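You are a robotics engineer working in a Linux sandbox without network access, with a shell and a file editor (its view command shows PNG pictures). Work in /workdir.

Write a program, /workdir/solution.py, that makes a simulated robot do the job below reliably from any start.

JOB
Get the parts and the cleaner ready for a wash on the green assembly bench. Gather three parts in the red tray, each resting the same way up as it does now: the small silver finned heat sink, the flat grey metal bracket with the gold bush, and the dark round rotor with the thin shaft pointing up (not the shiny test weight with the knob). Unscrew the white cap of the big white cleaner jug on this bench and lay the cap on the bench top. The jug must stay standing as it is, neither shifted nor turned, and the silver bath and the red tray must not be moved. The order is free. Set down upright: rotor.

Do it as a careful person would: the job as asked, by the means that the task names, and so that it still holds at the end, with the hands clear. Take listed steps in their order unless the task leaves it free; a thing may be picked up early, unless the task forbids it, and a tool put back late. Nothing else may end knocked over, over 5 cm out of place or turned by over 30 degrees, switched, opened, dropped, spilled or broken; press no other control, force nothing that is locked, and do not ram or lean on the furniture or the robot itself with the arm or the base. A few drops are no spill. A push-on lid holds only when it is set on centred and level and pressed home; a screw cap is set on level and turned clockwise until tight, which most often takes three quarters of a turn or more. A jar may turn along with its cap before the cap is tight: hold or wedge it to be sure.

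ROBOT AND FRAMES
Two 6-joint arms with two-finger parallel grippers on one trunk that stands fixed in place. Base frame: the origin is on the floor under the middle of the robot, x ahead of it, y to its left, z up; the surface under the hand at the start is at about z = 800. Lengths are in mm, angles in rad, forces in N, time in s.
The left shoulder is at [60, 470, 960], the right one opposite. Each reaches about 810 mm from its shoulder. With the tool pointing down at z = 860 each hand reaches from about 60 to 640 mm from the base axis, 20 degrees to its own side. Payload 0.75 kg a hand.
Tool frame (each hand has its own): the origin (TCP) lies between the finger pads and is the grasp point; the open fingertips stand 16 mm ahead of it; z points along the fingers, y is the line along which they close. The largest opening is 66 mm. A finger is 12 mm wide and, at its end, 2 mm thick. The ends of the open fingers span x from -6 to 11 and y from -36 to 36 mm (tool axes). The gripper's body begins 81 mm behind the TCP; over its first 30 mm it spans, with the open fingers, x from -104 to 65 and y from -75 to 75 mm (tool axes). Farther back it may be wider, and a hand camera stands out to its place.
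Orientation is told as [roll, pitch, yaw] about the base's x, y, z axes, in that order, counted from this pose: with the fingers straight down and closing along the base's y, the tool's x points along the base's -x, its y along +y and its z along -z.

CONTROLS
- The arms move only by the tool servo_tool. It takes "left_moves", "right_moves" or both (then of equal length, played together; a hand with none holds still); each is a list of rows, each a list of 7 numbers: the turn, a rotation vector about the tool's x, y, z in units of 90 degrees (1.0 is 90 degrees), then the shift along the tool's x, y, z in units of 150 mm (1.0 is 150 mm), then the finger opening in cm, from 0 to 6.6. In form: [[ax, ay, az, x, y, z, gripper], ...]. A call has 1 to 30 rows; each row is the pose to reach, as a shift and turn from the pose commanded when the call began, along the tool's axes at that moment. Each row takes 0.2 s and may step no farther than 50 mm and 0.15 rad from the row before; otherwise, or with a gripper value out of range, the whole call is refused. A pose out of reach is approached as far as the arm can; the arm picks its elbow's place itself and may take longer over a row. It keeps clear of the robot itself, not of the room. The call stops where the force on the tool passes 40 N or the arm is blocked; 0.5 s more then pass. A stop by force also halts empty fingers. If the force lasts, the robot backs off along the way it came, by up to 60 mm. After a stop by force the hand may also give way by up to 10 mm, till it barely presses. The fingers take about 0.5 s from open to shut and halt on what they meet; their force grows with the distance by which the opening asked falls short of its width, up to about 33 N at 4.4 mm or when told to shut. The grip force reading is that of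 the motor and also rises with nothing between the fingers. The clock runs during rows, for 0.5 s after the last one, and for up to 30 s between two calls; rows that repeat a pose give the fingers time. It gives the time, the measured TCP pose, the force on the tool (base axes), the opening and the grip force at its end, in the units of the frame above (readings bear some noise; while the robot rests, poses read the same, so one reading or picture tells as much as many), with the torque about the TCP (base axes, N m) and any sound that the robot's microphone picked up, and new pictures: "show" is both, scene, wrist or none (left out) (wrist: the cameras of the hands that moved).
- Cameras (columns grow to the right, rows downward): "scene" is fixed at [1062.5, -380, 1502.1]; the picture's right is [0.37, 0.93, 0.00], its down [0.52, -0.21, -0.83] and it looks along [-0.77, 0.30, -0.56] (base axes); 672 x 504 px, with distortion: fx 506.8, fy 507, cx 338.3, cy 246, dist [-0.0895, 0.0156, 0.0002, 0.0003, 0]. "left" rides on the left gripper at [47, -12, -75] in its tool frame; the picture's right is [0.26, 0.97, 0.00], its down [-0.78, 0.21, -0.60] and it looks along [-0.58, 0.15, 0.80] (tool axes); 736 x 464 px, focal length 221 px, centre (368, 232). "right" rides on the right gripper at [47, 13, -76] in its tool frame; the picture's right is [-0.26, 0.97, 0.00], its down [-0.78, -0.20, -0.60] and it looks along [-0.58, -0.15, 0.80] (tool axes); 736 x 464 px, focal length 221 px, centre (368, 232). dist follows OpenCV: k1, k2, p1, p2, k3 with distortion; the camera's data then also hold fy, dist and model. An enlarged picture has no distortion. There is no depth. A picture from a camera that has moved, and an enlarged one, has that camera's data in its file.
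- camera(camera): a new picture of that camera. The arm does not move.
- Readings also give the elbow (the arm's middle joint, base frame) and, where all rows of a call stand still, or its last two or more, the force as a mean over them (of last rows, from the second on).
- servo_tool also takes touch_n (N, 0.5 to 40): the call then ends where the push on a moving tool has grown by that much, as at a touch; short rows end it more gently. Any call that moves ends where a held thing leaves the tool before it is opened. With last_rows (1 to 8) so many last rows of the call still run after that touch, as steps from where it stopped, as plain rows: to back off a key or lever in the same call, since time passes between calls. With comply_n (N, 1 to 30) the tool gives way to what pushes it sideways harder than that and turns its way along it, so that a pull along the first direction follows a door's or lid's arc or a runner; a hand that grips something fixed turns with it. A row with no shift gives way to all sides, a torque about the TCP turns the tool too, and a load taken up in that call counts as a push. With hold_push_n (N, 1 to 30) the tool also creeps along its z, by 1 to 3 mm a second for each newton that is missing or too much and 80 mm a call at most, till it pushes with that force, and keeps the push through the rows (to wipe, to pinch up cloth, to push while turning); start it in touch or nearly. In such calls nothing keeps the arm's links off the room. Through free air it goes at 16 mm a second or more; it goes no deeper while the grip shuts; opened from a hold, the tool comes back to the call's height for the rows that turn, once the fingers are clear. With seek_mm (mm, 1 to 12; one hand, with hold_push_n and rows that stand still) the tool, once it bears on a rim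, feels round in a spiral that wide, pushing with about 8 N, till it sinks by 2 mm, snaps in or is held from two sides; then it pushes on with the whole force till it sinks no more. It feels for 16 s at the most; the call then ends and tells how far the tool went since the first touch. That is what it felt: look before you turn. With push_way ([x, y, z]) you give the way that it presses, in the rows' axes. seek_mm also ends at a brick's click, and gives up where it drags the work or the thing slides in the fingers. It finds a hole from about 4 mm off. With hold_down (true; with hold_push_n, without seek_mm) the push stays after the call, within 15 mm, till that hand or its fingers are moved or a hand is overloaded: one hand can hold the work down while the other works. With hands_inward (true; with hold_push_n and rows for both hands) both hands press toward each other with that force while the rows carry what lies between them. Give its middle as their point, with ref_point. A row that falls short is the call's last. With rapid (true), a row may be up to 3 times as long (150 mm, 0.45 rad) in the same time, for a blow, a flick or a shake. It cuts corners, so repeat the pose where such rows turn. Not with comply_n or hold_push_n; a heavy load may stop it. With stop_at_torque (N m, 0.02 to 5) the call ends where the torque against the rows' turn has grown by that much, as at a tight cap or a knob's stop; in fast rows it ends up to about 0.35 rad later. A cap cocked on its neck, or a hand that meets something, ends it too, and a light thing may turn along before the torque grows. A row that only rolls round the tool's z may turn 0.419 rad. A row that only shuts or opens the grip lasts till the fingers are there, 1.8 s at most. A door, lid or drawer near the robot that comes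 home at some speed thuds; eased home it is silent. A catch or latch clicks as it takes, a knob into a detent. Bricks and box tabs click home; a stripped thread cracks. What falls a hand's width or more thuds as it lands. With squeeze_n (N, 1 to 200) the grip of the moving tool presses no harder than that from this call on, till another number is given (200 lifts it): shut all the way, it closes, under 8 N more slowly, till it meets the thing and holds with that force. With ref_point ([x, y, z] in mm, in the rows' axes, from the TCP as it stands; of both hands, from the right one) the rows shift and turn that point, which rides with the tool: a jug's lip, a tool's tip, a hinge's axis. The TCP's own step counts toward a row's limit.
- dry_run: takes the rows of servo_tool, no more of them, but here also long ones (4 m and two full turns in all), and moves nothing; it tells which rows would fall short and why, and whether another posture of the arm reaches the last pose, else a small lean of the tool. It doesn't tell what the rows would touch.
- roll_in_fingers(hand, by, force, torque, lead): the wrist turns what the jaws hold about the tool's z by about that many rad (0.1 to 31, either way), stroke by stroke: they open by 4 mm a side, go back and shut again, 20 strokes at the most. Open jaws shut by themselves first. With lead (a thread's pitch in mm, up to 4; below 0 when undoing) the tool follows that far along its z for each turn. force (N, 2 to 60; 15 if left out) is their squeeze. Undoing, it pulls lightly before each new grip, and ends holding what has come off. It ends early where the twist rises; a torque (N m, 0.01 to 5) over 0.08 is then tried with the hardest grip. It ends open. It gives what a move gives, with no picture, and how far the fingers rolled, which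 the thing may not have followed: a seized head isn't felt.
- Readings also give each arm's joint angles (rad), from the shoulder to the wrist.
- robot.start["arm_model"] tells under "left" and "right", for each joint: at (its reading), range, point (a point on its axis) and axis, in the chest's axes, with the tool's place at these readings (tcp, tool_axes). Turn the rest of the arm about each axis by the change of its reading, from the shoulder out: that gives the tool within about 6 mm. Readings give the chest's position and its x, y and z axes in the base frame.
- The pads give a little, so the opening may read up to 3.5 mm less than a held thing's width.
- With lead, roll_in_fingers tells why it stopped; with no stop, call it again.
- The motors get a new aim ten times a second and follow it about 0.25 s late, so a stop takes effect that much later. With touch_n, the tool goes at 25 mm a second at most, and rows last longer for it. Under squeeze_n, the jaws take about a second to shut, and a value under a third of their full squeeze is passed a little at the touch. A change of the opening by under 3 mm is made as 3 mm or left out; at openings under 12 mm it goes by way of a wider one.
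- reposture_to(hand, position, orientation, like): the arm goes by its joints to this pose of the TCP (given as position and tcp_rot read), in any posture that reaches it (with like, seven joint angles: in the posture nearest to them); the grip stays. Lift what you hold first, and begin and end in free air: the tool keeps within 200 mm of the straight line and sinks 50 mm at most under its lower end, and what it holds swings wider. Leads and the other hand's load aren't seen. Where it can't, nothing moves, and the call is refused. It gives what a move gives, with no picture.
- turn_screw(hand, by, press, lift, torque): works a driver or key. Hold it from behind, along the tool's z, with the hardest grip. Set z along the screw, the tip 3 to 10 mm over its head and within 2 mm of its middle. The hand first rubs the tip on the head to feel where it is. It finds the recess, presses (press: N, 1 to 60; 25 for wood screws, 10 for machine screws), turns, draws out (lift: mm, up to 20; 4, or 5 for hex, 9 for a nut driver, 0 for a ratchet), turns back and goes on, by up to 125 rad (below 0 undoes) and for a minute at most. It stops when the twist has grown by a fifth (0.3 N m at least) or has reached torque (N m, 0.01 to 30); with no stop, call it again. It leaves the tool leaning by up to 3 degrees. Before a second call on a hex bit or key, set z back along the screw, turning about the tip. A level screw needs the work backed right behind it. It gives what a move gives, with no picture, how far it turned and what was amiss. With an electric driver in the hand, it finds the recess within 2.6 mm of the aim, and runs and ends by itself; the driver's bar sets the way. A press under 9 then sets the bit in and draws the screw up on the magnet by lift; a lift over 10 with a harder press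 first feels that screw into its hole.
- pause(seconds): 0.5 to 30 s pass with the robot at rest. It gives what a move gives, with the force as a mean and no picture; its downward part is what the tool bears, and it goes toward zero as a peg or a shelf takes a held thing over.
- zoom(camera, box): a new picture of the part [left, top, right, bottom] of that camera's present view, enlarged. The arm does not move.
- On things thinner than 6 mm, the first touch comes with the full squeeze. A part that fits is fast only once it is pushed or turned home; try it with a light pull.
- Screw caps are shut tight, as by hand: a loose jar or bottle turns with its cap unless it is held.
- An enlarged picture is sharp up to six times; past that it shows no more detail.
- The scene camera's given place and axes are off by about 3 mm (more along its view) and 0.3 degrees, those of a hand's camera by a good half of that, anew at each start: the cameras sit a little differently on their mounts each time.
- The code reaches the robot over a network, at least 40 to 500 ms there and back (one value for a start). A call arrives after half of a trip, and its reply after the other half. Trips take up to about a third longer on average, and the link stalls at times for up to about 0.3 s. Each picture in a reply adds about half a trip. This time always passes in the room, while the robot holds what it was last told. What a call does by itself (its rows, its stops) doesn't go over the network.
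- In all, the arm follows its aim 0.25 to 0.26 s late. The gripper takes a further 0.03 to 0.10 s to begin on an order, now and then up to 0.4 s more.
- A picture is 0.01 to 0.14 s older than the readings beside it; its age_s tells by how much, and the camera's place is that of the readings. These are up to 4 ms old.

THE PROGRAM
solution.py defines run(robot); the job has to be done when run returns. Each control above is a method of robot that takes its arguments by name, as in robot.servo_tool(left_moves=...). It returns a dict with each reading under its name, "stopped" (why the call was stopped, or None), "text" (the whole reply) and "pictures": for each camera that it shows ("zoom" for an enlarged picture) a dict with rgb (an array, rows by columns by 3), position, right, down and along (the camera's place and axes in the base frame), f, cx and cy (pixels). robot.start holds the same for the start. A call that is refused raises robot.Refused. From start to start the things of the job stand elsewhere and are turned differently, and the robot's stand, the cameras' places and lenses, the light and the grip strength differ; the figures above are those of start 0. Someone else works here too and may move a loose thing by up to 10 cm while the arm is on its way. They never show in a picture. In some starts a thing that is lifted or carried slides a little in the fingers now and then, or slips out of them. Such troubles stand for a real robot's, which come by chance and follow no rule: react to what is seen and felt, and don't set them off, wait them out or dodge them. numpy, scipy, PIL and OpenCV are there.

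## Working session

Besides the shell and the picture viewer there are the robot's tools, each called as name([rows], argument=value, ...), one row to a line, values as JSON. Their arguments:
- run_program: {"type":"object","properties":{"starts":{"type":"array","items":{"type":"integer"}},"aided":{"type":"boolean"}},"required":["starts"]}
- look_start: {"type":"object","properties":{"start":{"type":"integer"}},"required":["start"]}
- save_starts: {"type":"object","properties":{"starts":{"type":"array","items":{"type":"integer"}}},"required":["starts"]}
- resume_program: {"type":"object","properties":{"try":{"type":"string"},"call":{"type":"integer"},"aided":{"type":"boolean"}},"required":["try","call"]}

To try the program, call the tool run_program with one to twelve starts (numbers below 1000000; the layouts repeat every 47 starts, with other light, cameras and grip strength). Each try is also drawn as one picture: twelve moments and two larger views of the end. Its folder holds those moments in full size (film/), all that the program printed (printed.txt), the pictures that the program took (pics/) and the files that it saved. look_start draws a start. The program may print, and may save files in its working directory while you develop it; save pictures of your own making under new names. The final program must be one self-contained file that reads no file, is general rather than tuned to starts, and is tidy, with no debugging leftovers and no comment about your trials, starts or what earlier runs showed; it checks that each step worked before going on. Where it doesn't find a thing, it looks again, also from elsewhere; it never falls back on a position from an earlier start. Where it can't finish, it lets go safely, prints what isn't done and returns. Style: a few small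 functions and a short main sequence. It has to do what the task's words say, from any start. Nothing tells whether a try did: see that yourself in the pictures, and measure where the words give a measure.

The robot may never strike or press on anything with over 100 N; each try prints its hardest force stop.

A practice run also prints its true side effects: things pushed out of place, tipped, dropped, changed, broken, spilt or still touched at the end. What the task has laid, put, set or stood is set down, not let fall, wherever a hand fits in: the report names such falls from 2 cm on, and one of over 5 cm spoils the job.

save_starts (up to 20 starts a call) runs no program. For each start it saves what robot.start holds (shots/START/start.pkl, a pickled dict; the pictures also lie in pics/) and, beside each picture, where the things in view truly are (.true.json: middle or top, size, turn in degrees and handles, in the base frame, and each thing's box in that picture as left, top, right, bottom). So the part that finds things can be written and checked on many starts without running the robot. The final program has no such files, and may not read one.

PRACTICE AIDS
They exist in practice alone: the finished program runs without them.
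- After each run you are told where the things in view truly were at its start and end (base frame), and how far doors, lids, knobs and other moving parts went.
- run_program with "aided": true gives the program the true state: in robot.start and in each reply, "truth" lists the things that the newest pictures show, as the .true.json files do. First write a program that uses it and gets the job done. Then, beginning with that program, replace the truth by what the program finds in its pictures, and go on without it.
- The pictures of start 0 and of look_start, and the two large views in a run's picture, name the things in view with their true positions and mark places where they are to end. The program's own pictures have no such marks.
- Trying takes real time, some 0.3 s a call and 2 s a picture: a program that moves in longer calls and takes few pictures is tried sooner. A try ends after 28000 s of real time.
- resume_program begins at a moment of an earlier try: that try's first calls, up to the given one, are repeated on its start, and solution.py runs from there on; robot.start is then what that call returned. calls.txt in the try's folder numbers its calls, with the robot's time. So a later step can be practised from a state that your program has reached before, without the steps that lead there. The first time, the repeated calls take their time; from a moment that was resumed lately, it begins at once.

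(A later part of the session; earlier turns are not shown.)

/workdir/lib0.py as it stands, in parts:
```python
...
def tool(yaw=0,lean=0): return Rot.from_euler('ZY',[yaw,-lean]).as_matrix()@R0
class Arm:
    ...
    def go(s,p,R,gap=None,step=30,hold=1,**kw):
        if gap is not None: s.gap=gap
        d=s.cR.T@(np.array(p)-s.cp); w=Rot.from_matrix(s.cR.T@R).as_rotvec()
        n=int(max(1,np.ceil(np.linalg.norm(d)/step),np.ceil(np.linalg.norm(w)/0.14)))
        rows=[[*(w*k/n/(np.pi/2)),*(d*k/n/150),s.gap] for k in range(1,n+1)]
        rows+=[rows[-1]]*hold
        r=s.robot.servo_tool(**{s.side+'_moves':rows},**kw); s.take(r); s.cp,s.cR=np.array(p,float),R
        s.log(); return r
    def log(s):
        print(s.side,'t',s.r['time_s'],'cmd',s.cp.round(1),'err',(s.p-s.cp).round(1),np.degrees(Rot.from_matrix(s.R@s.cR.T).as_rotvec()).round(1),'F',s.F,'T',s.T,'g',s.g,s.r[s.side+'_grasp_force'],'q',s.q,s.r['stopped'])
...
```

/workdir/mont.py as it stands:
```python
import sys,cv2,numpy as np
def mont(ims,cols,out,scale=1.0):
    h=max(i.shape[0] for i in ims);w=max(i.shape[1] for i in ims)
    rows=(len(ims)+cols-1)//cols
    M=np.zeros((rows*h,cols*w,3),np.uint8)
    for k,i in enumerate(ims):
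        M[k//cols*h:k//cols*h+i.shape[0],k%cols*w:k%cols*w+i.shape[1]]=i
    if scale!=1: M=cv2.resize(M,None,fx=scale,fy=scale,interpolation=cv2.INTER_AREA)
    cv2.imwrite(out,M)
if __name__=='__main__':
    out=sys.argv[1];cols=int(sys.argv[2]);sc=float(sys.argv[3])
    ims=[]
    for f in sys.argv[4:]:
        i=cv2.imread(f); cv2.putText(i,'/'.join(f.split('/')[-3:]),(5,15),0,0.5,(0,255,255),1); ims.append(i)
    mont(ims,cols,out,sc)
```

```bash
cd /workdir; grep '^right t\|^left t' runs/004_start19/printed.txt; cat runs/004_start19/calls.txt | cut -c1-200; python3 mont.py v/a.png 3 0.9 runs/004_start19/pics/00[1-9]*.png runs/004_start19/pics/01*.png
```

```text
right t 3.2 cmd [ 451. -191. 1000.] err [ 2.6 -2.8 -3.4] [-0.6  0.2 -0.6] F [-18.6 -13.6  -6. ] T [-0.06 -0.09 -0.01] g 66.1 0.1 q [ 0.614  0.445  0.     1.155 -0.007  1.552  0.003] None
right t 4.8 cmd [ 451. -191.  900.] err [2.9 0.2 6.2] [-0.2 -0.4 -0.1] F [5.4 2.7 7.3] T [-0.3   0.3   0.05] g 66.1 0.0 q [ 0.62   0.497  0.     1.375 -0.007  1.265  0.003] None
right t 6.7 cmd [ 429. -275. 1000.] err [  3.7   2.3 -12.1] [-1.3  1.   0.2] F [17.7  9.5  1.2] T [ 0.17 -0.39 -0.04] g 66.1 0.0 q [ 0.492  0.246  0.     1.487 -0.01   1.433  0.003] None
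right t 8.3 cmd [ 429. -275.  900.] err [4.1 2.8 5.1] [-0.3 -0.5  0.3] F [3.5 2.  7.3] T [-0.23  0.31 -0.01] g 66.1 0.1 q [ 0.492  0.309  0.     1.684 -0.01   1.145  0.003] None
right t 10.7 cmd [ 619. -192. 1000.] err [-1.7 -1.6 -3.8] [-0.7  0.1  0.2] F [-27.9 -12.9  -8.3] T [ 0.12 -0.39 -0.01] g 66.1 0.0 q [ 0.463  0.646  0.     0.897 -0.01   1.108 -0.002] None
right t 12.3 cmd [ 619. -192.  900.] err [ 2.1 -1.1  4.3] [-0.2 -0.2  0.1] F [4.5 1.2 6.7] T [-0.27  0.39  0.02] g 66.1 0.0 q [ 0.459  0.698  0.     1.114 -0.003  0.829 -0.005] None
right t 15.1 cmd [ 429.  -20. 1000.] err [  1.5  -1.7 -29.1] [-2.7  1.4 -0.1] F [ -1.   -2.6 -10.7] T [ 0.28 -0.3   0.02] g 66.1 0.0 q [ 0.883  0.508  0.     1.203 -0.012  0.983  0.003] None
right t 16.8 cmd [429. -20. 900.] err [ 0.6 -1.4  3.8] [-0.3 -0.4 -0. ] F [4.  3.5 6.7] T [-0.3   0.38 -0.02] g 66.1 0.1 q [ 0.885  0.539  0.     1.398 -0.012  0.705  0.005] None
right t 20.2 cmd [ 400. -350. 1100.] err [  3.9   3.6 -13.8] [-0.8  1.9  0.4] F [-0.4  1.7 -9.5] T [ 0.17 -0.38 -0.01] g 66.1 0.2 q [ 0.347  0.049  0.     1.424 -0.002  1.705  0.339] None
left t 21.5 cmd [ 300.  470. 1240.] err [-1.4 -0.2 -1.6] [0.1 0.  0. ] F [-11.5   1.3 -17.6] T [ 0.03 -0.37  0.04] g 66.1 0.0 q [ 3.000e-03 -2.180e-01  0.000e+00  1.176e+00 -2.000e-03  2.183e+00
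left t 23.1 cmd [ 404.  270. 1238.] err [-56.6 108.8  -0.9] [-0.1 -0.5 -0.1] F [-12.9   5.2 -19.4] T [-0.28 -0.75 -0.05] g 66.1 0.0 q [ 0.307 -0.009  0.     0.951  0.     2.19   0.305] None
left t 24.4 cmd [ 404.  270. 1178.] err [-49.4 105.1  -7.9] [ 0.6  0.8 -0.2] F [15.1 -4.6 13.1] T [0.12 0.33 0.02] g 66.1 0.0 q [ 0.314 -0.091  0.     1.302 -0.007  1.948  0.309] None
1 3.2 s servo_tool
2 4.8 s servo_tool
3 6.7 s servo_tool
4 8.3 s servo_tool
5 10.7 s servo_tool
6 12.3 s servo_tool
7 15.1 s servo_tool
8 16.8 s servo_tool
9 20.2 s servo_tool
10 21.5 s servo_tool
11 23.1 s servo_tool
12 24.4 s servo_tool
```

View /workdir/v/a.png

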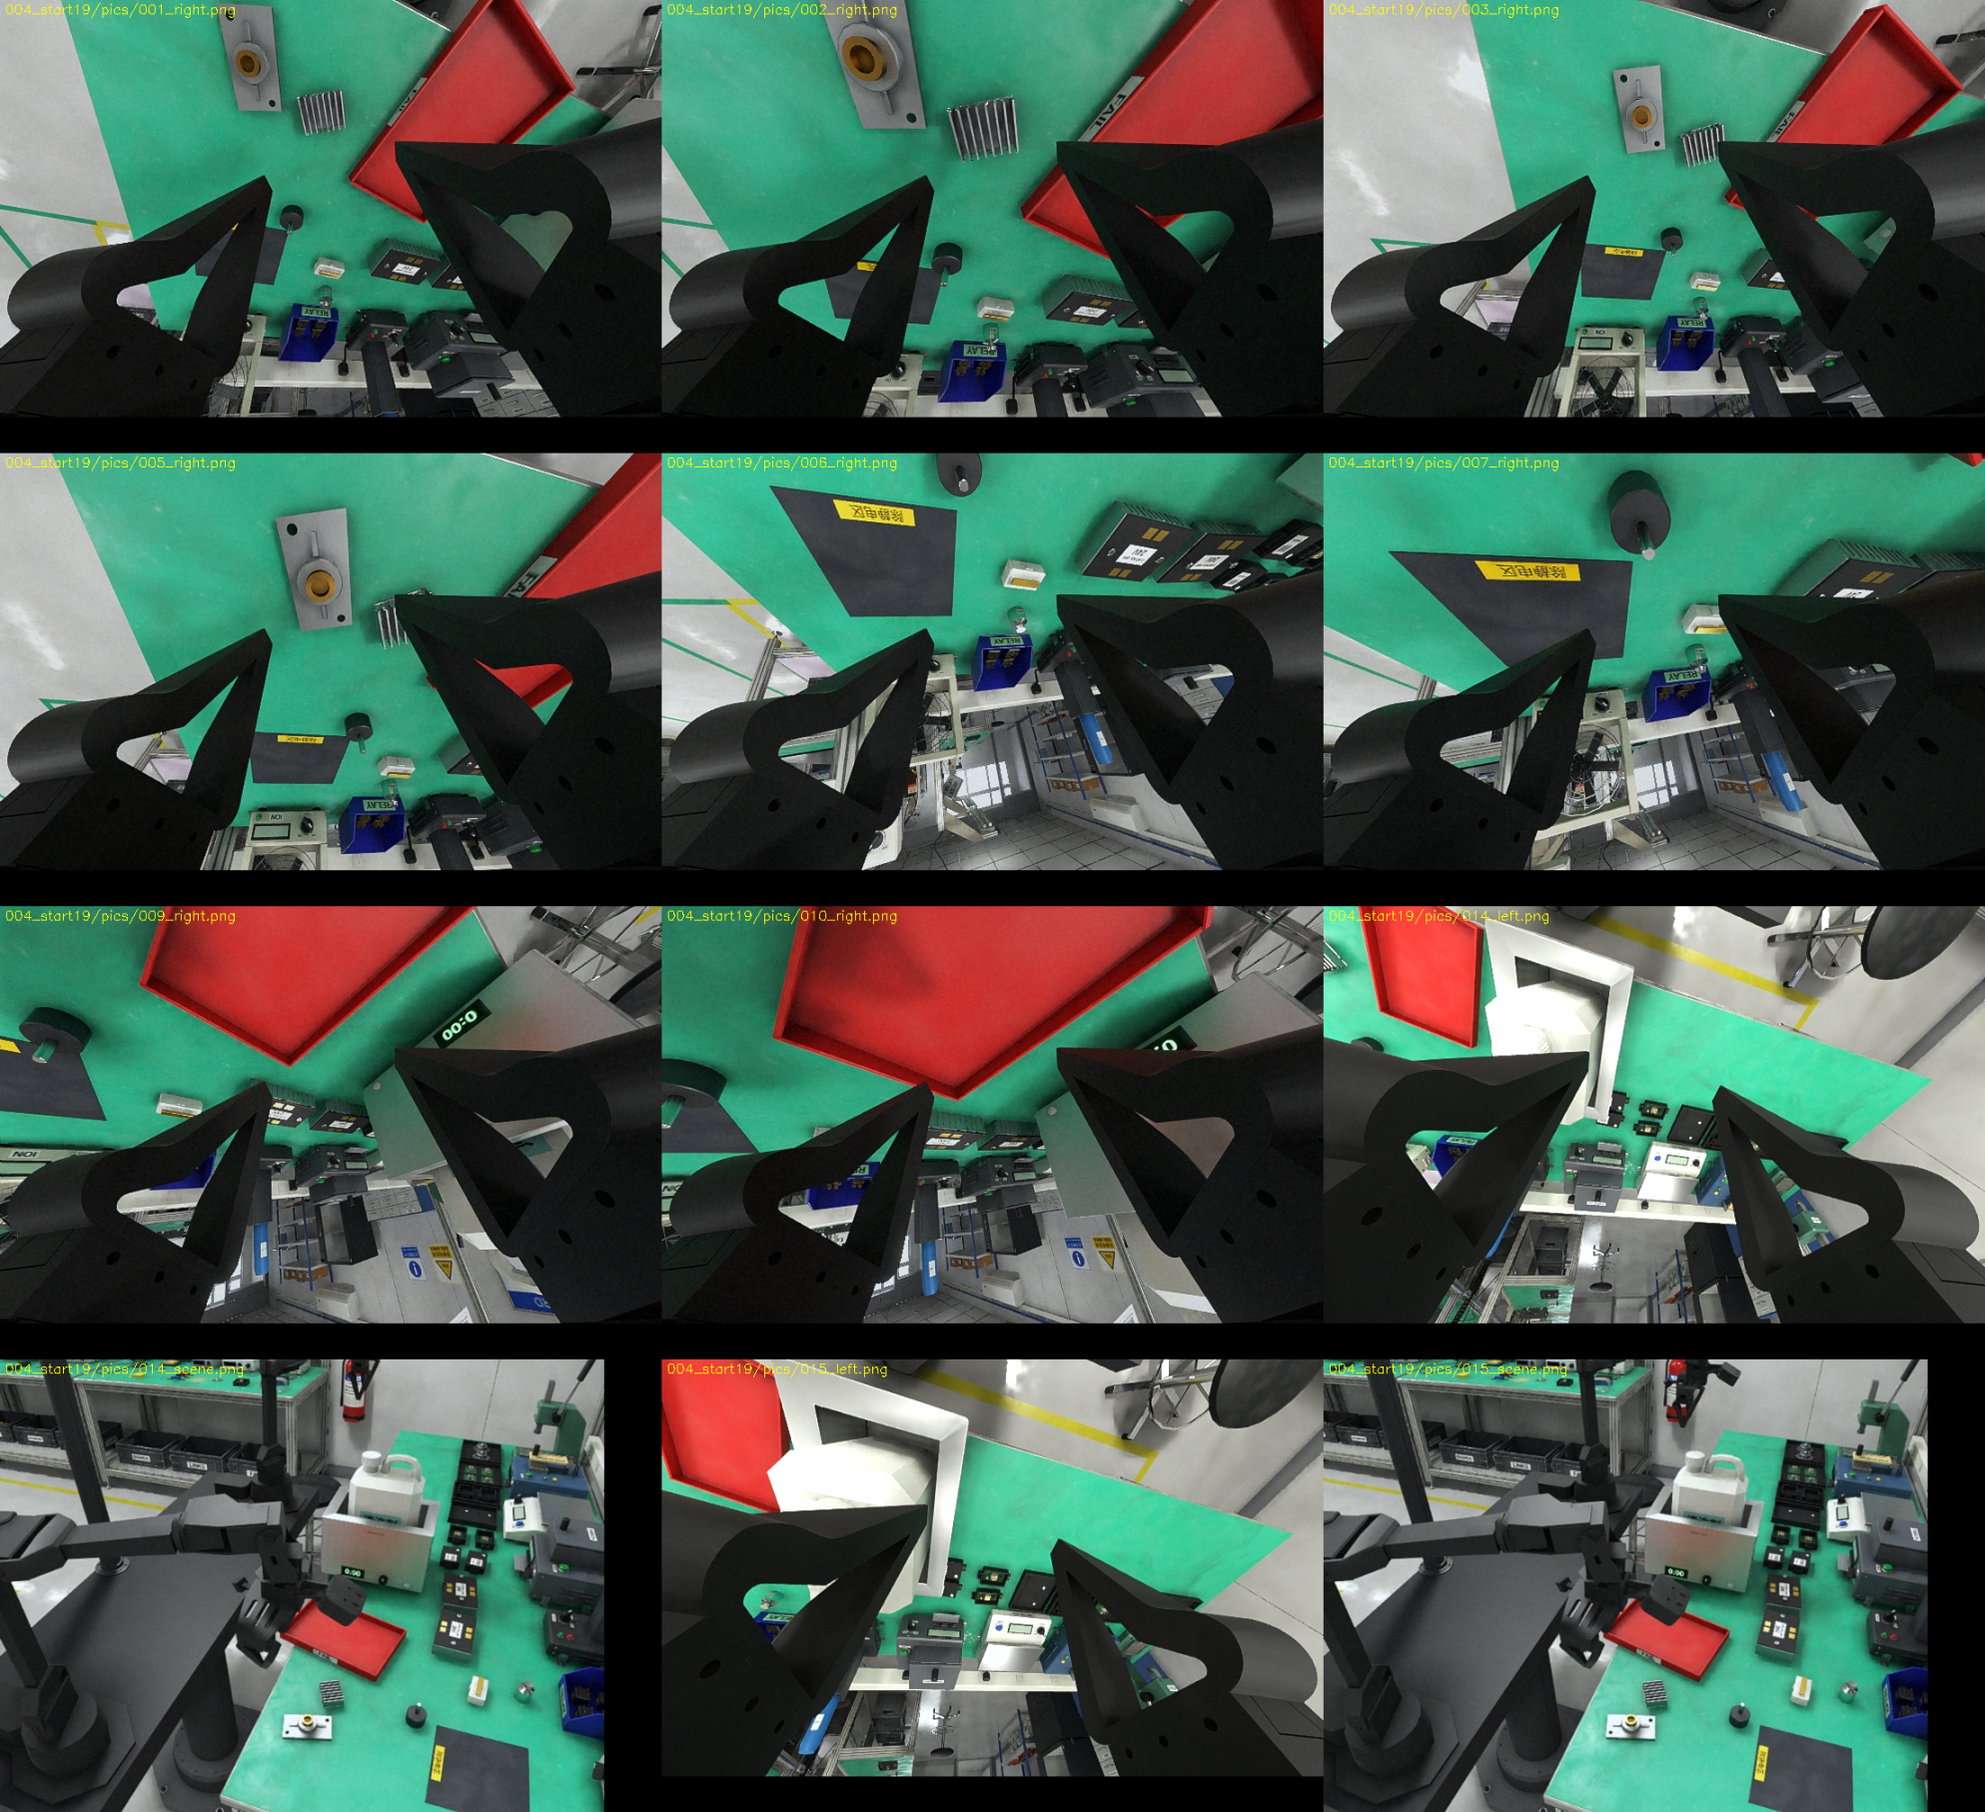

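```bash
cd /workdir; cat > dev.py <<'E'
import numpy as np, json, cv2, re, glob, os, pickle
from scipy.spatial.transform import Rotation as Rot
from mont import mont
def loadpic(f):
    f=f.replace('.png','').replace('.json','')
    d=json.load(open(f+'.json'))
    d={k:(np.array(v) if isinstance(v,list) else v) for k,v in d.items()}
    d['rgb']=cv2.imread(f+'.png')[:,:,::-1].copy()
    return d
def truth(s):
    t={}
    for c in ['scene','left','right']:
        t.update({x['name']:x for x in json.load(open(f'shots/{s}/pics/000_{c}.true.json'))['things']})
    return t
def proj(p,X):
    d=np.asarray(X,float)-p['position']; z=d@p['along']
    x=np.stack([d@p['right']/z,d@p['down']/z],-1)
    if 'dist' in p:
        r2=(x*x).sum(-1,keepdims=True); x=x*(1+p['dist'][0]*r2+p['dist'][1]*r2*r2)
    return x*[p['f'],p.get('fy',p['f'])]+[p['cx'],p['cy']]
def back(p,uv,z):
    x=(np.asarray(uv,float)-[p['cx'],p['cy']])/p['f']
    d=p['along']+x[...,:1]*p['right']+x[...,1:]*p['down']
    return p['position']+d*((z-p['position'][2])/d[...,2:])
E
cat > t1.py <<'E'
from dev import *
# rectify onto planes to measure the geometry
def ortho(p,c,z,yaw,half,res=0.2):
    g=np.arange(-half,half,res); X,Y=np.meshgrid(g,-g)
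    ca,sa=np.cos(yaw),np.sin(yaw)
    P=np.stack([c[0]+ca*X-sa*Y,c[1]+sa*X+ca*Y,np.full_like(X,z)],-1)
    uv=proj(p,P).astype(np.float32)
    im=cv2.remap(p['rgb'][:,:,::-1].copy(),uv[...,0],uv[...,1],cv2.INTER_CUBIC)
    for k in range(-int(half//10),int(half//10)+1):
        q=int((k*10+half)/res); cv2.line(im,(q,0),(q,8 if k else 20),(0,255,255),1); cv2.line(im,(0,q),(8 if k else 20,q),(0,255,255),1)
    return im
T=truth(24); d='runs/003_start24/pics/'
ims=[ortho(loadpic(d+f),T[n]['centre'],z,np.radians(T[n]['yaw']),60) for f,n,z in [('001_zoom','heat sink',822),('003_zoom','bracket',808),('004_zoom','magnet rotor',825)]]
T=truth(19); d='runs/003_start19/pics/'
ims+=[ortho(loadpic(d+f),T[n]['centre'],z,np.radians(T[n]['yaw']),60) for f,n,z in [('001_zoom','heat sink',822),('003_zoom','bracket',808),('004_zoom','magnet rotor',825)]]
mont(ims,3,'v/a.png')
E
python3 t1.py
```

```text
(no output)
```

View /workdir/v/a.png

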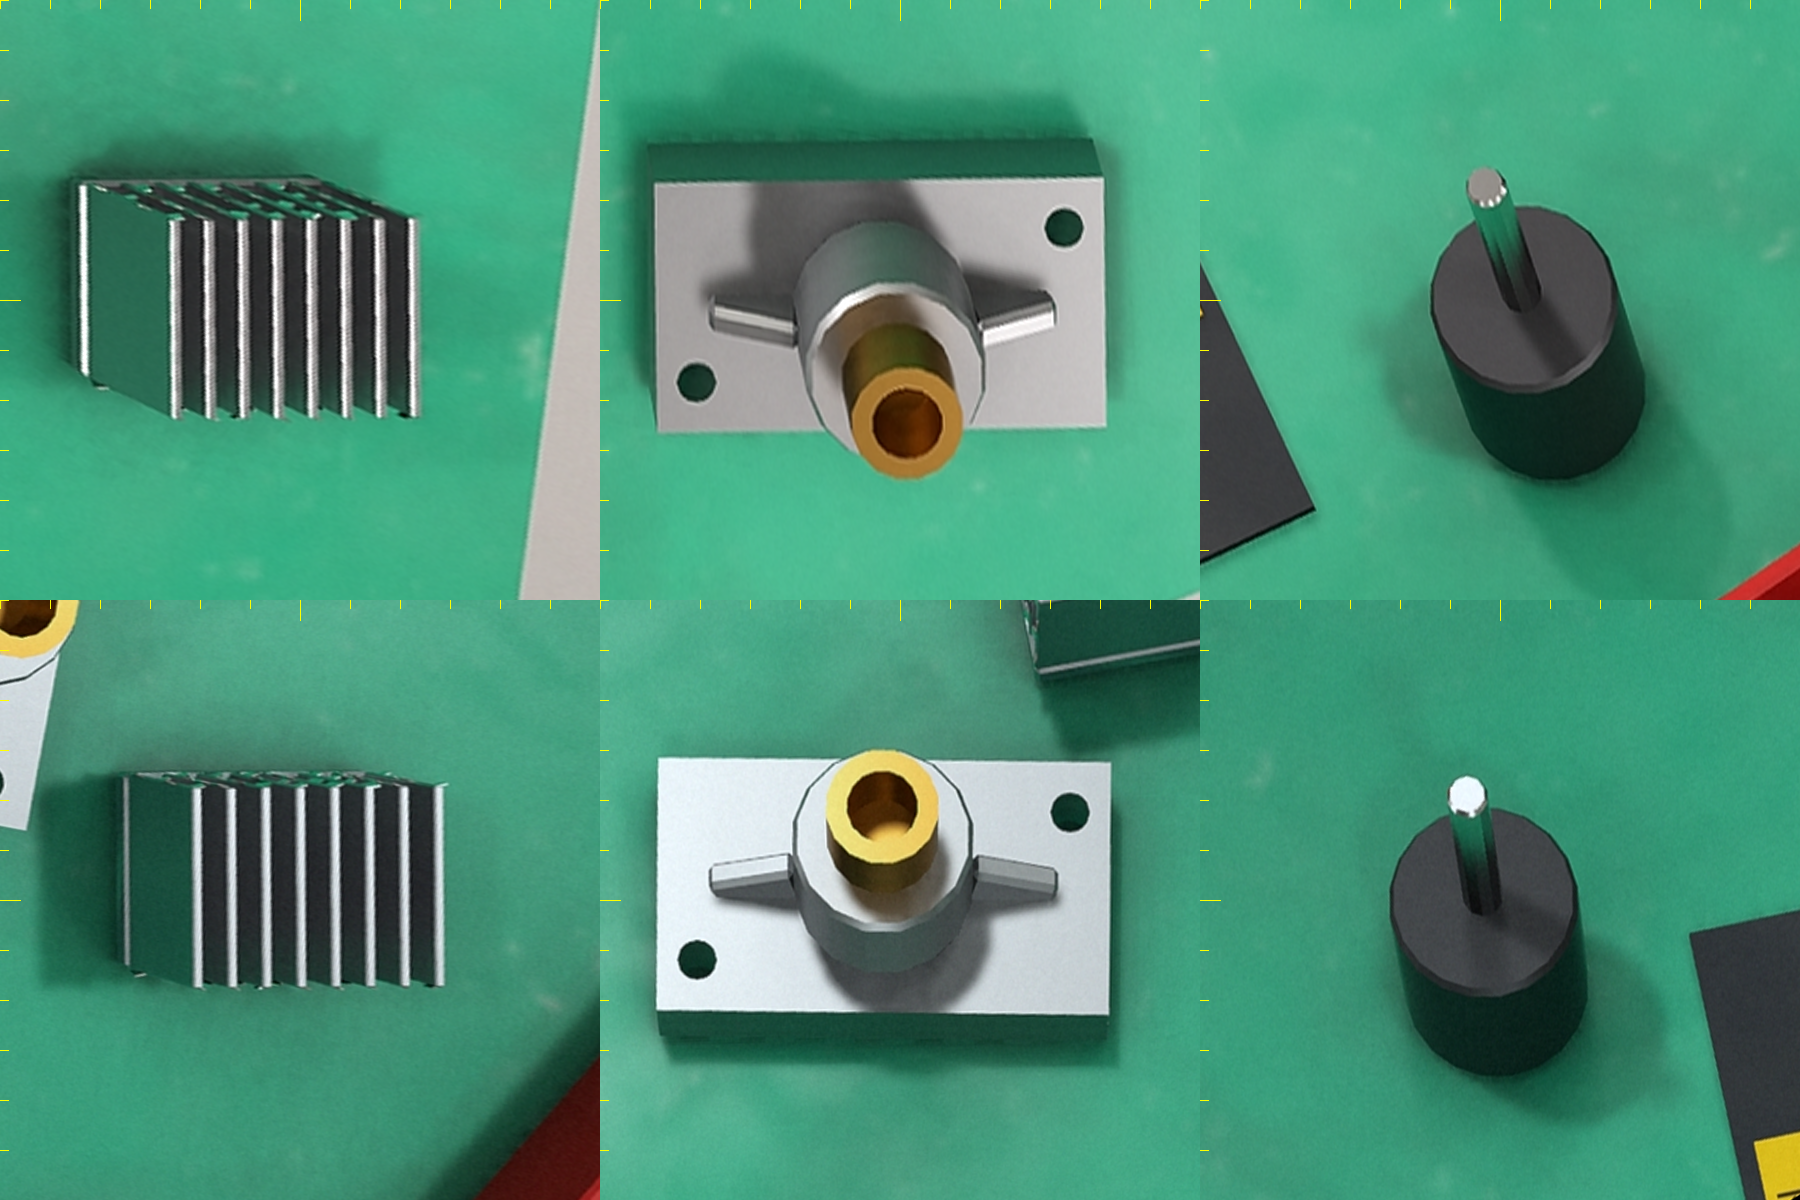

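```bash
cd /workdir; cat > vis0.py <<'E'
import numpy as np, cv2
from scipy.spatial.transform import Rotation as Rot
from scipy.optimize import least_squares
from scipy.ndimage import map_coordinates
def turn(v): return Rot.from_rotvec(v).as_matrix()
def disc(r,*zs,at=(0,0)):
    a=np.linspace(0,2*np.pi,36,endpoint=False)
    return np.array([[at[0]+r*np.cos(t),at[1]+r*np.sin(t),z] for z in zs for t in a])
def slab(l,w,*zs,at=(0,0)):
    return np.array([[at[0]+i*l/2,at[1]+j*w/2,z] for z in zs for i in(-1,1) for j in(-1,1)])
MODELS={
 'heat sink':[(slab(1.8,40,22,at=(6.9*(k-3.5),0)),'pale',1) for k in range(8)],
 'bracket':[(slab(90,50,8),'pale',1),(disc(3.8,8,at=(37,15)),'pale',-1),(disc(3.8,8,at=(-37,-15)),'pale',-1),(disc(11,31.5),'gold',1)],
 'magnet rotor':[(disc(18.5,0,21.5),'light',-1),(disc(3.6,50),'pale',1)],
 'tray':[(slab(240,160,0,22),'red',1)],
}
def channels(rgb):
    r,g,b=np.moveaxis(np.log(rgb.astype(np.float32)+12),-1,0)
    return {'pale':np.minimum(np.minimum(r,g),b),'light':np.maximum(np.maximum(r,g),b),'gold':r-b,'red':r-g}
def project(p,X):
    d=np.asarray(X,float)-p['position']; z=d@p['along']
    x=np.stack([d@p['right']/z,d@p['down']/z],-1)
    if 'dist' in p:
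        r2=(x*x).sum(-1,keepdims=True); x=x*(1+p['dist'][0]*r2+p['dist'][1]*r2*r2)
    return x*[p['f'],p.get('fy',p['f'])]+[p['cx'],p['cy']]
def outline(V,toimg,step=3):
    uv=toimg(V); idx=cv2.convexHull(uv.astype(np.float32),returnPoints=False)[:,0]
    idx=np.r_[idx,idx[0]]; s=np.r_[0,np.cumsum(np.linalg.norm(np.diff(uv[idx],axis=0),axis=1))]
    n=int(np.clip(s[-1]/step,8,150)); t=(np.arange(n)+.5)/n*s[-1]; k=np.searchsorted(s,t)-1
    w=((t-s[k])/(s[k+1]-s[k]))[:,None]; P=V[idx[k]]*(1-w)+V[idx[k+1]]*w
    d=uv[idx[k+1]]-uv[idx[k]]; d/=np.linalg.norm(d,axis=1,keepdims=True)
    return P,np.c_[-d[:,1],d[:,0]]
def fit_cam(p,tcp,shapes,x0=np.zeros(6),draw=None,reaches=(25,16,10,6,4,3,2,2)):
    ch={k:cv2.GaussianBlur(v,(0,0),0.7) for k,v in channels(p['rgb']).items()}
    dark=cv2.dilate((cv2.GaussianBlur(p['rgb'].max(-1),(0,0),2)<40).astype(np.uint8),np.ones((7,7)))
    H,W=dark.shape
    x=x0.copy()
    def toimg(X,x): return project(p,(X-tcp-x[:3])@turn(x[3:])+tcp)
    for reach in reaches:
        PP,NN,UU,WW=[],[],[],[]
        for V,c,sg in shapes:
            if ((V-p['position'])@p['along']).min()<20: continue
            P,N=outline(V,lambda X:toimg(X,x)); uv=toimg(P,x)
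            o=np.arange(-reach,reach+.1,.25); S=uv[:,None]+N[:,None]*o[:,None]
            f=lambda S:map_coordinates(ch[c],[S[...,1]-.5,S[...,0]-.5],order=1,mode='nearest')
            g=sg*(f(S+N[:,None])-f(S-N[:,None]))*np.exp(-.5*(o/reach)**2)
            k=g.argmax(1); U=S[np.arange(len(k)),k]; gm=g.max(1)
            ok=(gm>.15)&(U[:,0]>3)&(U[:,0]<W-3)&(U[:,1]>3)&(U[:,1]<H-3)
            if c!='light': ok[ok]=dark[U[ok,1].astype(int),U[ok,0].astype(int)]==0
            PP.append(P[ok]);NN.append(N[ok]);UU.append(U[ok])
        P,N,U=map(np.concatenate,(PP,NN,UU))
        res=lambda x:np.r_[((toimg(P,x)-U)*N).sum(1),x[:3]/20,x[3:]/.1]
        x=least_squares(res,x,loss='cauchy',f_scale=max(reach/4,.5),x_scale=[1,1,1,.005,.005,.005]).x
    if draw is not None:
        im=p['rgb'][:,:,::-1].copy()
        for V,c,sg in shapes:
            if ((V-p['position'])@p['along']).min()<20: continue
            P,N=outline(V,lambda X:toimg(X,x))
            for u in toimg(P,x): cv2.circle(im,(int(u[0]),int(u[1])),0,(255,0,255),-1)
        draw.append(im)
    return x,np.mean(np.abs(res(x)[:-6])<.7),len(P)
E
cat > t2.py <<'E'
from dev import *; from vis0 import *
def shapes(T,names):
    o=[]
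    for n in names:
        t=T[n]; R=turn([0,0,np.radians(t['yaw'])])
        o+=[(V@R.T+[*t['centre'][:2],800],c,s) for V,c,s in MODELS[n]]
    return o
def tcp_of(p,side='right'):
    y=1 if side=='right' else -1
    C=np.array([[-.26*y,.97,0],[-.78,-.2*y,-.6],[-.58,-.15*y,.8]]).T
    Rt=np.c_[p['right'],p['down'],p['along']]@np.linalg.inv(C)
    return p['position']-Rt@[47,13*y,-76]
if __name__=='__main__':
  ims=[]
  for run,s in [('004_start19',19),('004_start3',3)]:
    T=truth(s); x=np.zeros(6)
    for f in sorted(glob.glob(f'runs/{run}/pics/*right.png')):
        p=loadpic(f); tcp=tcp_of(p)
        best=None
        for x0 in [x,np.zeros(6)]+[np.r_[0,0,0,np.random.randn(3)*.05] for _ in range(5)]:
            d=[]
            try:
                x1,_,_=fit_cam(p,tcp,shapes(T,['tray','bracket','magnet rotor']),x0)
                x1,q,n=fit_cam(p,tcp,shapes(T,['tray','bracket','magnet rotor','heat sink']),x1,d,(2,2,1.5))
            except Exception as e: continue
            if best is None or q*n>best[1]*best[2]: best=(x1,q,n,d[0])
        x,q,n,im=best; ims.append(im)
        print(f[-14:],tcp.round(),x[:3].round(1),np.degrees(x[3:]).round(1),round(q,2),n)
  mont(ims[:9],3,'v/a.png',.8)
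E
python3 t2.py
```

```text
Traceback (most recent call last):
  File "/workdir/t2.py", line 27, in <module>
    x,q,n,im=best; ims.append(im)
    ^^^^^^^^
TypeError: cannot unpack non-iterable NoneType object
```

```bash
cd /workdir; sed -i 's/except Exception as e: continue/except Exception as e: import traceback; traceback.print_exc(); continue/' t2.py; python3 t2.py 2>&1 | head -20
```

```text
Traceback (most recent call last):
  File "/workdir/t2.py", line 24, in <module>
    x1,q,n=fit_cam(p,tcp,shapes(T,['tray','bracket','magnet rotor','heat sink']),x1,d,(2,2,1.5))
           ~~~~~~~^^^^^^^^^^^^^^^^^^^^^^^^^^^^^^^^^^^^^^^^^^^^^^^^^^^^^^^^^^^^^^^^^^^^^^^^^^^^^^
  File "/workdir/vis0.py", line 61, in fit_cam
    return x,np.mean(np.abs(res(x)[:-6])<.7),len(P)
                            ~~~^^^
  File "/workdir/vis0.py", line 52, in <lambda>
    res=lambda x:np.r_[((toimg(P,x)-U)*N).sum(1),x[:3]/20,x[3:]/.1]
                         ~~~~~~~~~~^~
ValueError: operands could not be broadcast together with shapes (12,2) (230,2) 
Traceback (most recent call last):
  File "/workdir/t2.py", line 24, in <module>
    x1,q,n=fit_cam(p,tcp,shapes(T,['tray','bracket','magnet rotor','heat sink']),x1,d,(2,2,1.5))
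           ~~~~~~~^^^^^^^^^^^^^^^^^^^^^^^^^^^^^^^^^^^^^^^^^^^^^^^^^^^^^^^^^^^^^^^^^^^^^^^^^^^^^^
  File "/workdir/vis0.py", line 61, in fit_cam
    return x,np.mean(np.abs(res(x)[:-6])<.7),len(P)
                            ~~~^^^
  File "/workdir/vis0.py", line 52, in <lambda>
    res=lambda x:np.r_[((toimg(P,x)-U)*N).sum(1),x[:3]/20,x[3:]/.1]
```

```bash
cd /workdir; python3 - <<'E'
s=open('vis0.py').read()
s=s.replace("""            P,N=outline(V,lambda X:toimg(X,x))
            for u in toimg(P,x)""","""            P2,N2=outline(V,lambda X:toimg(X,x))
            for u in toimg(P2,x)""")
open('vis0.py','w').write(s)
E
python3 t2.py 2>&1 | head -30
```

```text
/000_right.png [ 300. -470. 1157.] [-1.1 -0.7 -4.6] [ 5.2 -1.2  0.2] 0.88 230
/001_right.png [ 454. -194.  996.] [-0.2 -0.4  2. ] [ 4.1  2.3 -1.4] 0.96 526
/002_right.png [ 454. -191.  905.] [ 0.  -0.9  2.6] [ 3.9  2.4 -2.6] 0.96 583
/003_right.png [ 433. -273.  987.] [0.  0.8 1.6] [ 4.3  1.8 -1.9] 0.93 415
/005_right.png [ 433. -272.  904.] [ 0.3 -0.1  1.2] [ 4.1  1.5 -2.9] 0.94 337
/006_right.png [ 618. -194.  995.] [ 7.6 -0.4 -2.5] [ 3.   3.  -0.1] 1.0 51
/007_right.png [ 622. -193.  903.] [ 7.7 -4.2 -0. ] [2.9 3.6 1.8] 1.0 96
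/009_right.png [432. -22. 970.] [ 3.  -4.2  3.8] [ 3.2  3.2 -2. ] 0.93 115
/010_right.png [431. -21. 903.] [-5.4 -0.9 -2.1] [ 2.3  0.4 -3.3] 1.0 46
/000_right.png [ 301. -470. 1158.] [  43.4  -33.2 -148.4] [13.6  2.   5.5] 0.76 140
/001_right.png [ 399. -353. 1000.] [-1.3 -0.9  2.4] [-1.4 -0.6  2.8] 0.95 343
/002_right.png [ 404. -351.  903.] [-0.6 -1.1  3.2] [-1.2 -0.3  3.2] 0.96 447
/003_right.png [ 556. -245.  997.] [ 2.1 -0.6  1. ] [-1.9  0.   2.7] 0.97 208
/005_right.png [ 561. -243.  902.] [0.8 1.1 2.3] [-2.1  0.7  2.9] 0.98 177
/006_right.png [ 617. -118.  996.] [ 5.1  3.7 -5.7] [-2.9  0.5  0.2] 1.0 46
/007_right.png [ 614. -119.  878.] [ 1.9  2.6 -1.2] [-3.1  1.3  0.4] 0.98 95
/009_right.png [482.  24. 995.] [1.  0.  1.3] [-1.3 -1.3  1.8] 0.95 123
/010_right.png [481.  24. 890.] [ 9.2  2.3 14.4] [0.8 2.  0.2] 0.98 65
```

View /workdir/v/a.png

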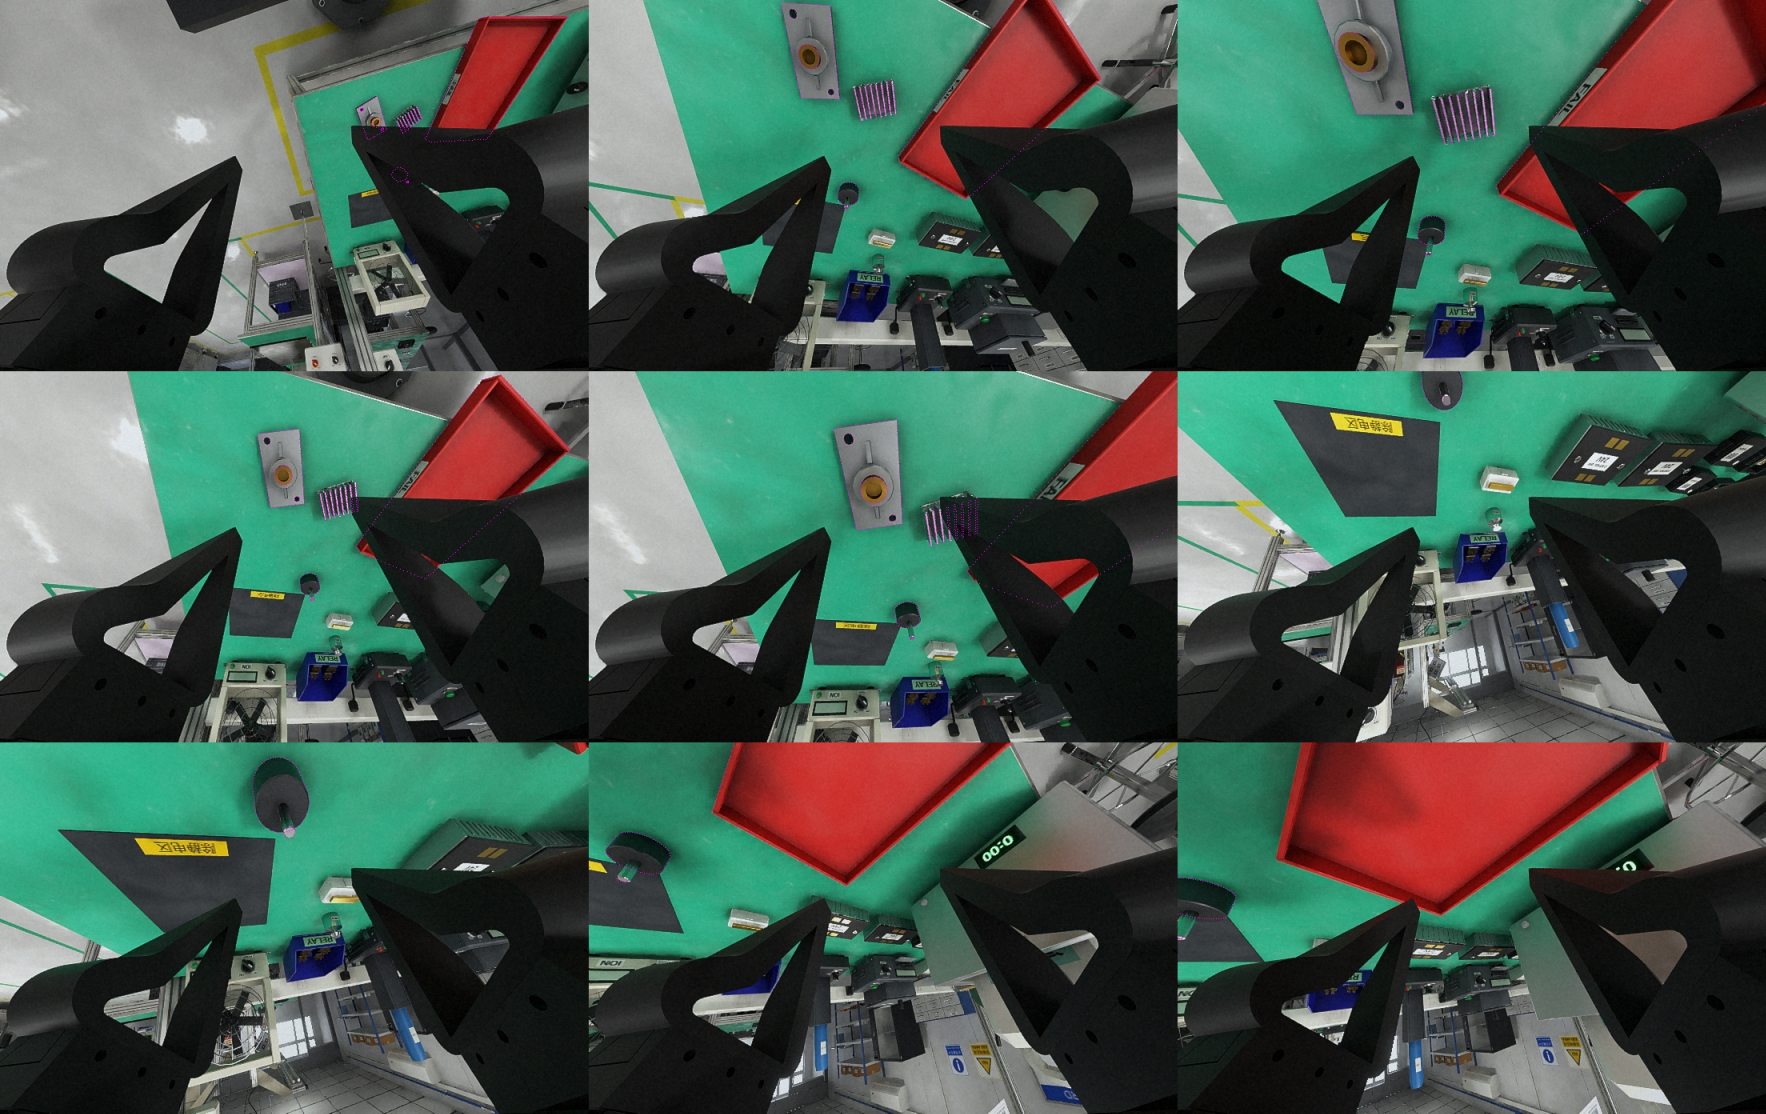

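```bash
cd /workdir; cat >> lib0.py <<'E'
def settle(A,p,R,n=3,tol=1.5,**kw):
    A.go(p,R,**kw)
    for i in range(n):
        e=np.array(p)-A.p; w=Rot.from_matrix(R@A.R.T)
        if np.linalg.norm(e)<tol: break
        A.go(A.cp+e,w.as_matrix()@A.cR)
def tell(r,*names):
    T=truth(r)
    print('   TRUTH',[(n,T[n]['centre'],T[n].get('yaw'),T[n].get('tilt')) for n in names if n in T])
E
cat lib0.py > solution.py; cat >> solution.py <<'E'
def run(robot):
    np.set_printoptions(suppress=True,linewidth=200)
    T=truth(robot.start)
    R=Arm(robot,'right'); L=Arm(robot,'left')
    c=np.array(T['cleaner jug cap']['centre'])
    az=np.arctan2(c[1]-470,c[0]-60)
    L.go([300,470,1200],tool(0,0.3))
    L.go(c+[-60,20,90],tool(0,0.3),show='both')
    settle(L,c+[0,0,60],tool(0,0.0))
    r=robot.camera(camera='left')
    L.go(L.cp,tool(.8),show='wrist')
    L.go(L.cp,tool(-.8),show='wrist')
    settle(L,c+[0,0,30],tool(-.8))
    r=robot.camera(camera='left')
    settle(L,c+[0,0,4],tool(-.8))
    r=robot.camera(camera='left')
    for k in range(6):
        r=L.go(L.cp,L.cR,gap=0,hold=3,show='scene'); tell(r,'cleaner jug','cleaner jug cap')
        for y in ((-.5,-.2,.3,.8) if k==0 else (.8,)):
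            r=L.go(L.cp+[0,0,.2],tool(y),show='scene'); tell(r,'cleaner jug','cleaner jug cap')
        if k==5: break
        r=L.go(L.cp,L.cR,gap=5.8,hold=3)
        L.go(L.cp,tool(-.8))
    r=L.go(L.cp+[0,0,40],L.cR,show='both'); tell(r,'cleaner jug','cleaner jug cap'); print(r['text'])
E
```

```text
(no output)
```

run_program(starts=[19], aided=true)

```text
start 19: the program ran to its end; ended at 75 s after 41 calls; force stops 0; side effects: jug/cap is still touched; picture: runs/005_start19/film.png
truly, at the start (base frame, mm): heat sink middle [451.0, -191.0, 811.0], turned 117.0 degrees; tray middle [429.0, -20.0, 811.0], turned -14.0 degrees; bracket middle [429.0, -275.0, 811.0], turned 17.0 degrees; magnet rotor middle [619.0, -192.0, 825.0], turned -12.0 degrees; cleaner jug middle [449.0, 269.0, 997.0], turned 0.0 degrees; assembly bench top top [704.0, 450.0, 800.0], turned -90.0 degrees; cleaner jug cap middle [404.0, 270.0, 1108.0], turned 0.0 degrees; ultrasonic bath middle [445.0, 273.0, 890.0], turned 0.0 degrees; bracket bush middle [429.0, -275.0, 823.0], slid to 0.0 (shut 0.0, open 8.0)
truly, at the end (base frame, mm): heat sink middle [451.0, -191.0, 811.0], turned 117.0 degrees; tray middle [429.0, -20.0, 811.0], turned -14.0 degrees; bracket middle [429.0, -275.0, 811.0], turned 17.0 degrees; magnet rotor middle [619.0, -192.0, 825.0], turned -12.0 degrees; cleaner jug middle [450.0, 272.0, 997.0], turned -2.0 degrees; assembly bench top top [704.0, 450.0, 800.0], turned -90.0 degrees; cleaner jug cap middle [402.0, 276.0, 1161.0], turned -161.0 degrees; ultrasonic bath middle [445.0, 273.0, 890.0], turned 0.0 degrees; ultrasonic bath timer knob middle [479.0, 176.0, 832.0], turned to 0.0 degrees (shut 0.0, open 270.0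); ultrasonic bath power button middle [539.0, 182.0, 826.0], slid to -0.0 (shut 0.0, open 2.0); bracket bush middle [429.0, -275.0, 823.0], slid to 0.0 (shut 0.0, open 8.0); sensor middle [635.0, 366.0, 812.0], turned -90.0 degrees; control unit lid middle [670.0, 201.0, 832.0], turned to -0.0 degrees (shut 0.0, open 110.0); control unit screw middle [673.0, 155.0, 841.0], slid to 0.0 (shut 0.0, open 6.0)
truly, parts that move: bracket bush slides from 0 (shut) to 8 (open) mm: 0 at the start, 0 to 0 on the way, 0 at the end; ultrasonic bath timer knob turns from 0 (shut) to 270 (open) degrees: 0 at the start, 0 to 0 on the way, 0 at the end; ultrasonic bath power button slides from 0 (shut) to 2 (open) mm: -0 at the start, -0 to -0 on the way, -0 at the end; control unit lid turns from 0 (shut) to 110 (open) degrees: -0 at the start, -0 to -0 on the way, -0 at the end; control unit screw slides from 0 (shut) to 6 (open) mm: 0 at the start, 0 to 0 on the way, 0 at the end; control unit lid turns from 0 (shut) to 110 (open) degrees: -0 at the start, -0 to -0 on the way, -0 at the end; control unit lid turns from 0 (shut) to 110 (open) degrees: -0 at the start, -0 to -0 on the way, -0 at the end
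 23.0 q [ 0.532  0.164  0.     1.166 -0.005  1.829 -0.269] None
   TRUTH [('cleaner jug', [450.0, 272.0, 997.0], -2.0, 0), ('cleaner jug cap', [405.0, 273.0, 1113.0], 13.0, 0)]
left t 63.7 cmd [ 400.3  272.  1124. ] err [ 0.8 -3.2 -5.3] [ 0.4  0.6 -0.6] F [ 6.9 -5.7  5.5] T [ 0.26  0.32 -0.05] g 44.2 22.7 q [0.534 0.164 0.    1.164 0.    1.827 1.321] None
   TRUTH [('cleaner jug', [450.0, 272.0, 997.0], -2.0, 0), ('cleaner jug cap', [405.0, 273.0, 1114.0], 104.0, 0)]
left t 65.3 cmd [ 400.3  272.  1124. ] err [ 1.5 -2.3 -5.4] [ 0.4  0.7 -0.3] F [ 8.8 -5.5  7. ] T [ 0.07  0.16 -0.03] g 58.0 0.1 q [0.531 0.162 0.    1.166 0.    1.827 1.323] None
left t 68.5 cmd [ 400.3  272.  1124. ] err [ 1.9 -1.5 -5.4] [0.4 0.6 0.3] F [-2.5  1.  -4.2] T [-0.22 -0.24 -0.01] g 58.0 0.0 q [ 0.527  0.162  0.     1.166  0.     1.827 -0.267] None
left t 70.0 cmd [ 400.3  272.  1124. ] err [ 1.5 -1.9 -5.3] [0.3 0.8 0.1] F [-4.6  2.5 -1.1] T [-0.02  0.02  0.06] g 43.7 22.9 q [ 0.529  0.164  0.     1.164  0.002  1.829 -0.271] None
   TRUTH [('cleaner jug', [450.0, 272.0, 997.0], -2.0, 0), ('cleaner jug cap', [405.0, 274.0, 1114.0], 104.0, 0)]
left t 73.3 cmd [ 400.3  272.  1124.2] err [ 1.5 -2.1 -4.8] [ 0.3  0.7 -0.2] F [-2.1  0.2  0. ] T [ 0.07 -0.01 -0.01] g 43.7 22.7 q [0.529 0.164 0.    1.162 0.003 1.829 1.323] None
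   TRUTH [('cleaner jug', [450.0, 272.0, 997.0], -2.0, 0), ('cleaner jug cap', [405.0, 274.0, 1115.0], -163.0, 1)]
left t 74.5 cmd [ 400.3  272.  1164.2] err [-0.9  1.2  1.3] [0.2 0.  0.1] F [-17.3   9.5 -16.4] T [-0.25 -0.24 -0.02] g 43.1 22.1 q [ 0.527  0.204  0.     0.942 -0.002  1.997  1.326] None
   TRUTH [('cleaner jug', [450.0, 272.0, 997.0], -2.0, 0), ('cleaner jug cap', [402.0, 276.0, 1161.0], -161.0, 1)]
time_s: 74.5
left_position: [399.4, 273.2, 1165.5]
left_tcp_rot: [0.002, -0.002, 0.801]
left_force: [-17.3, 9.5, -16.4]
left_wrist_torque: [-0.25, -0.24, -0.02]
left_finger_gap: 43.1
left_grasp_force: 22.1
left_joint angles: [0.527, 0.204, 0.0, 0.942, -0.002, 1.997, 1.326]
left_elbow: [162.9, 410.0, 1242.0]
right_position: [300.1, -469.9, 1158.3]
right_tcp_rot: [0.0, 0.01, 0.002]
right_force: [-0.2, -0.5, 0.2]
right_wrist_torque: [-0.02, 0.02, 0.01]
right_finger_gap: 66.1
right_grasp_force: 0.1
right_joint angles: [0.0, -0.335, 0.0, 1.583, 0.0, 1.904, -0.002]
right_elbow: [18.1, -470.0, 1263.0]
left joints allow a turn about the tool's z of: [4.363, -1.571]
chest position: [-0.1, -0.0, 960.0]
chest axes: [[1.0, 0.0, 0.0], [0.0, 1.0, 0.0], [0.0, 0.0, 1.0]]
```

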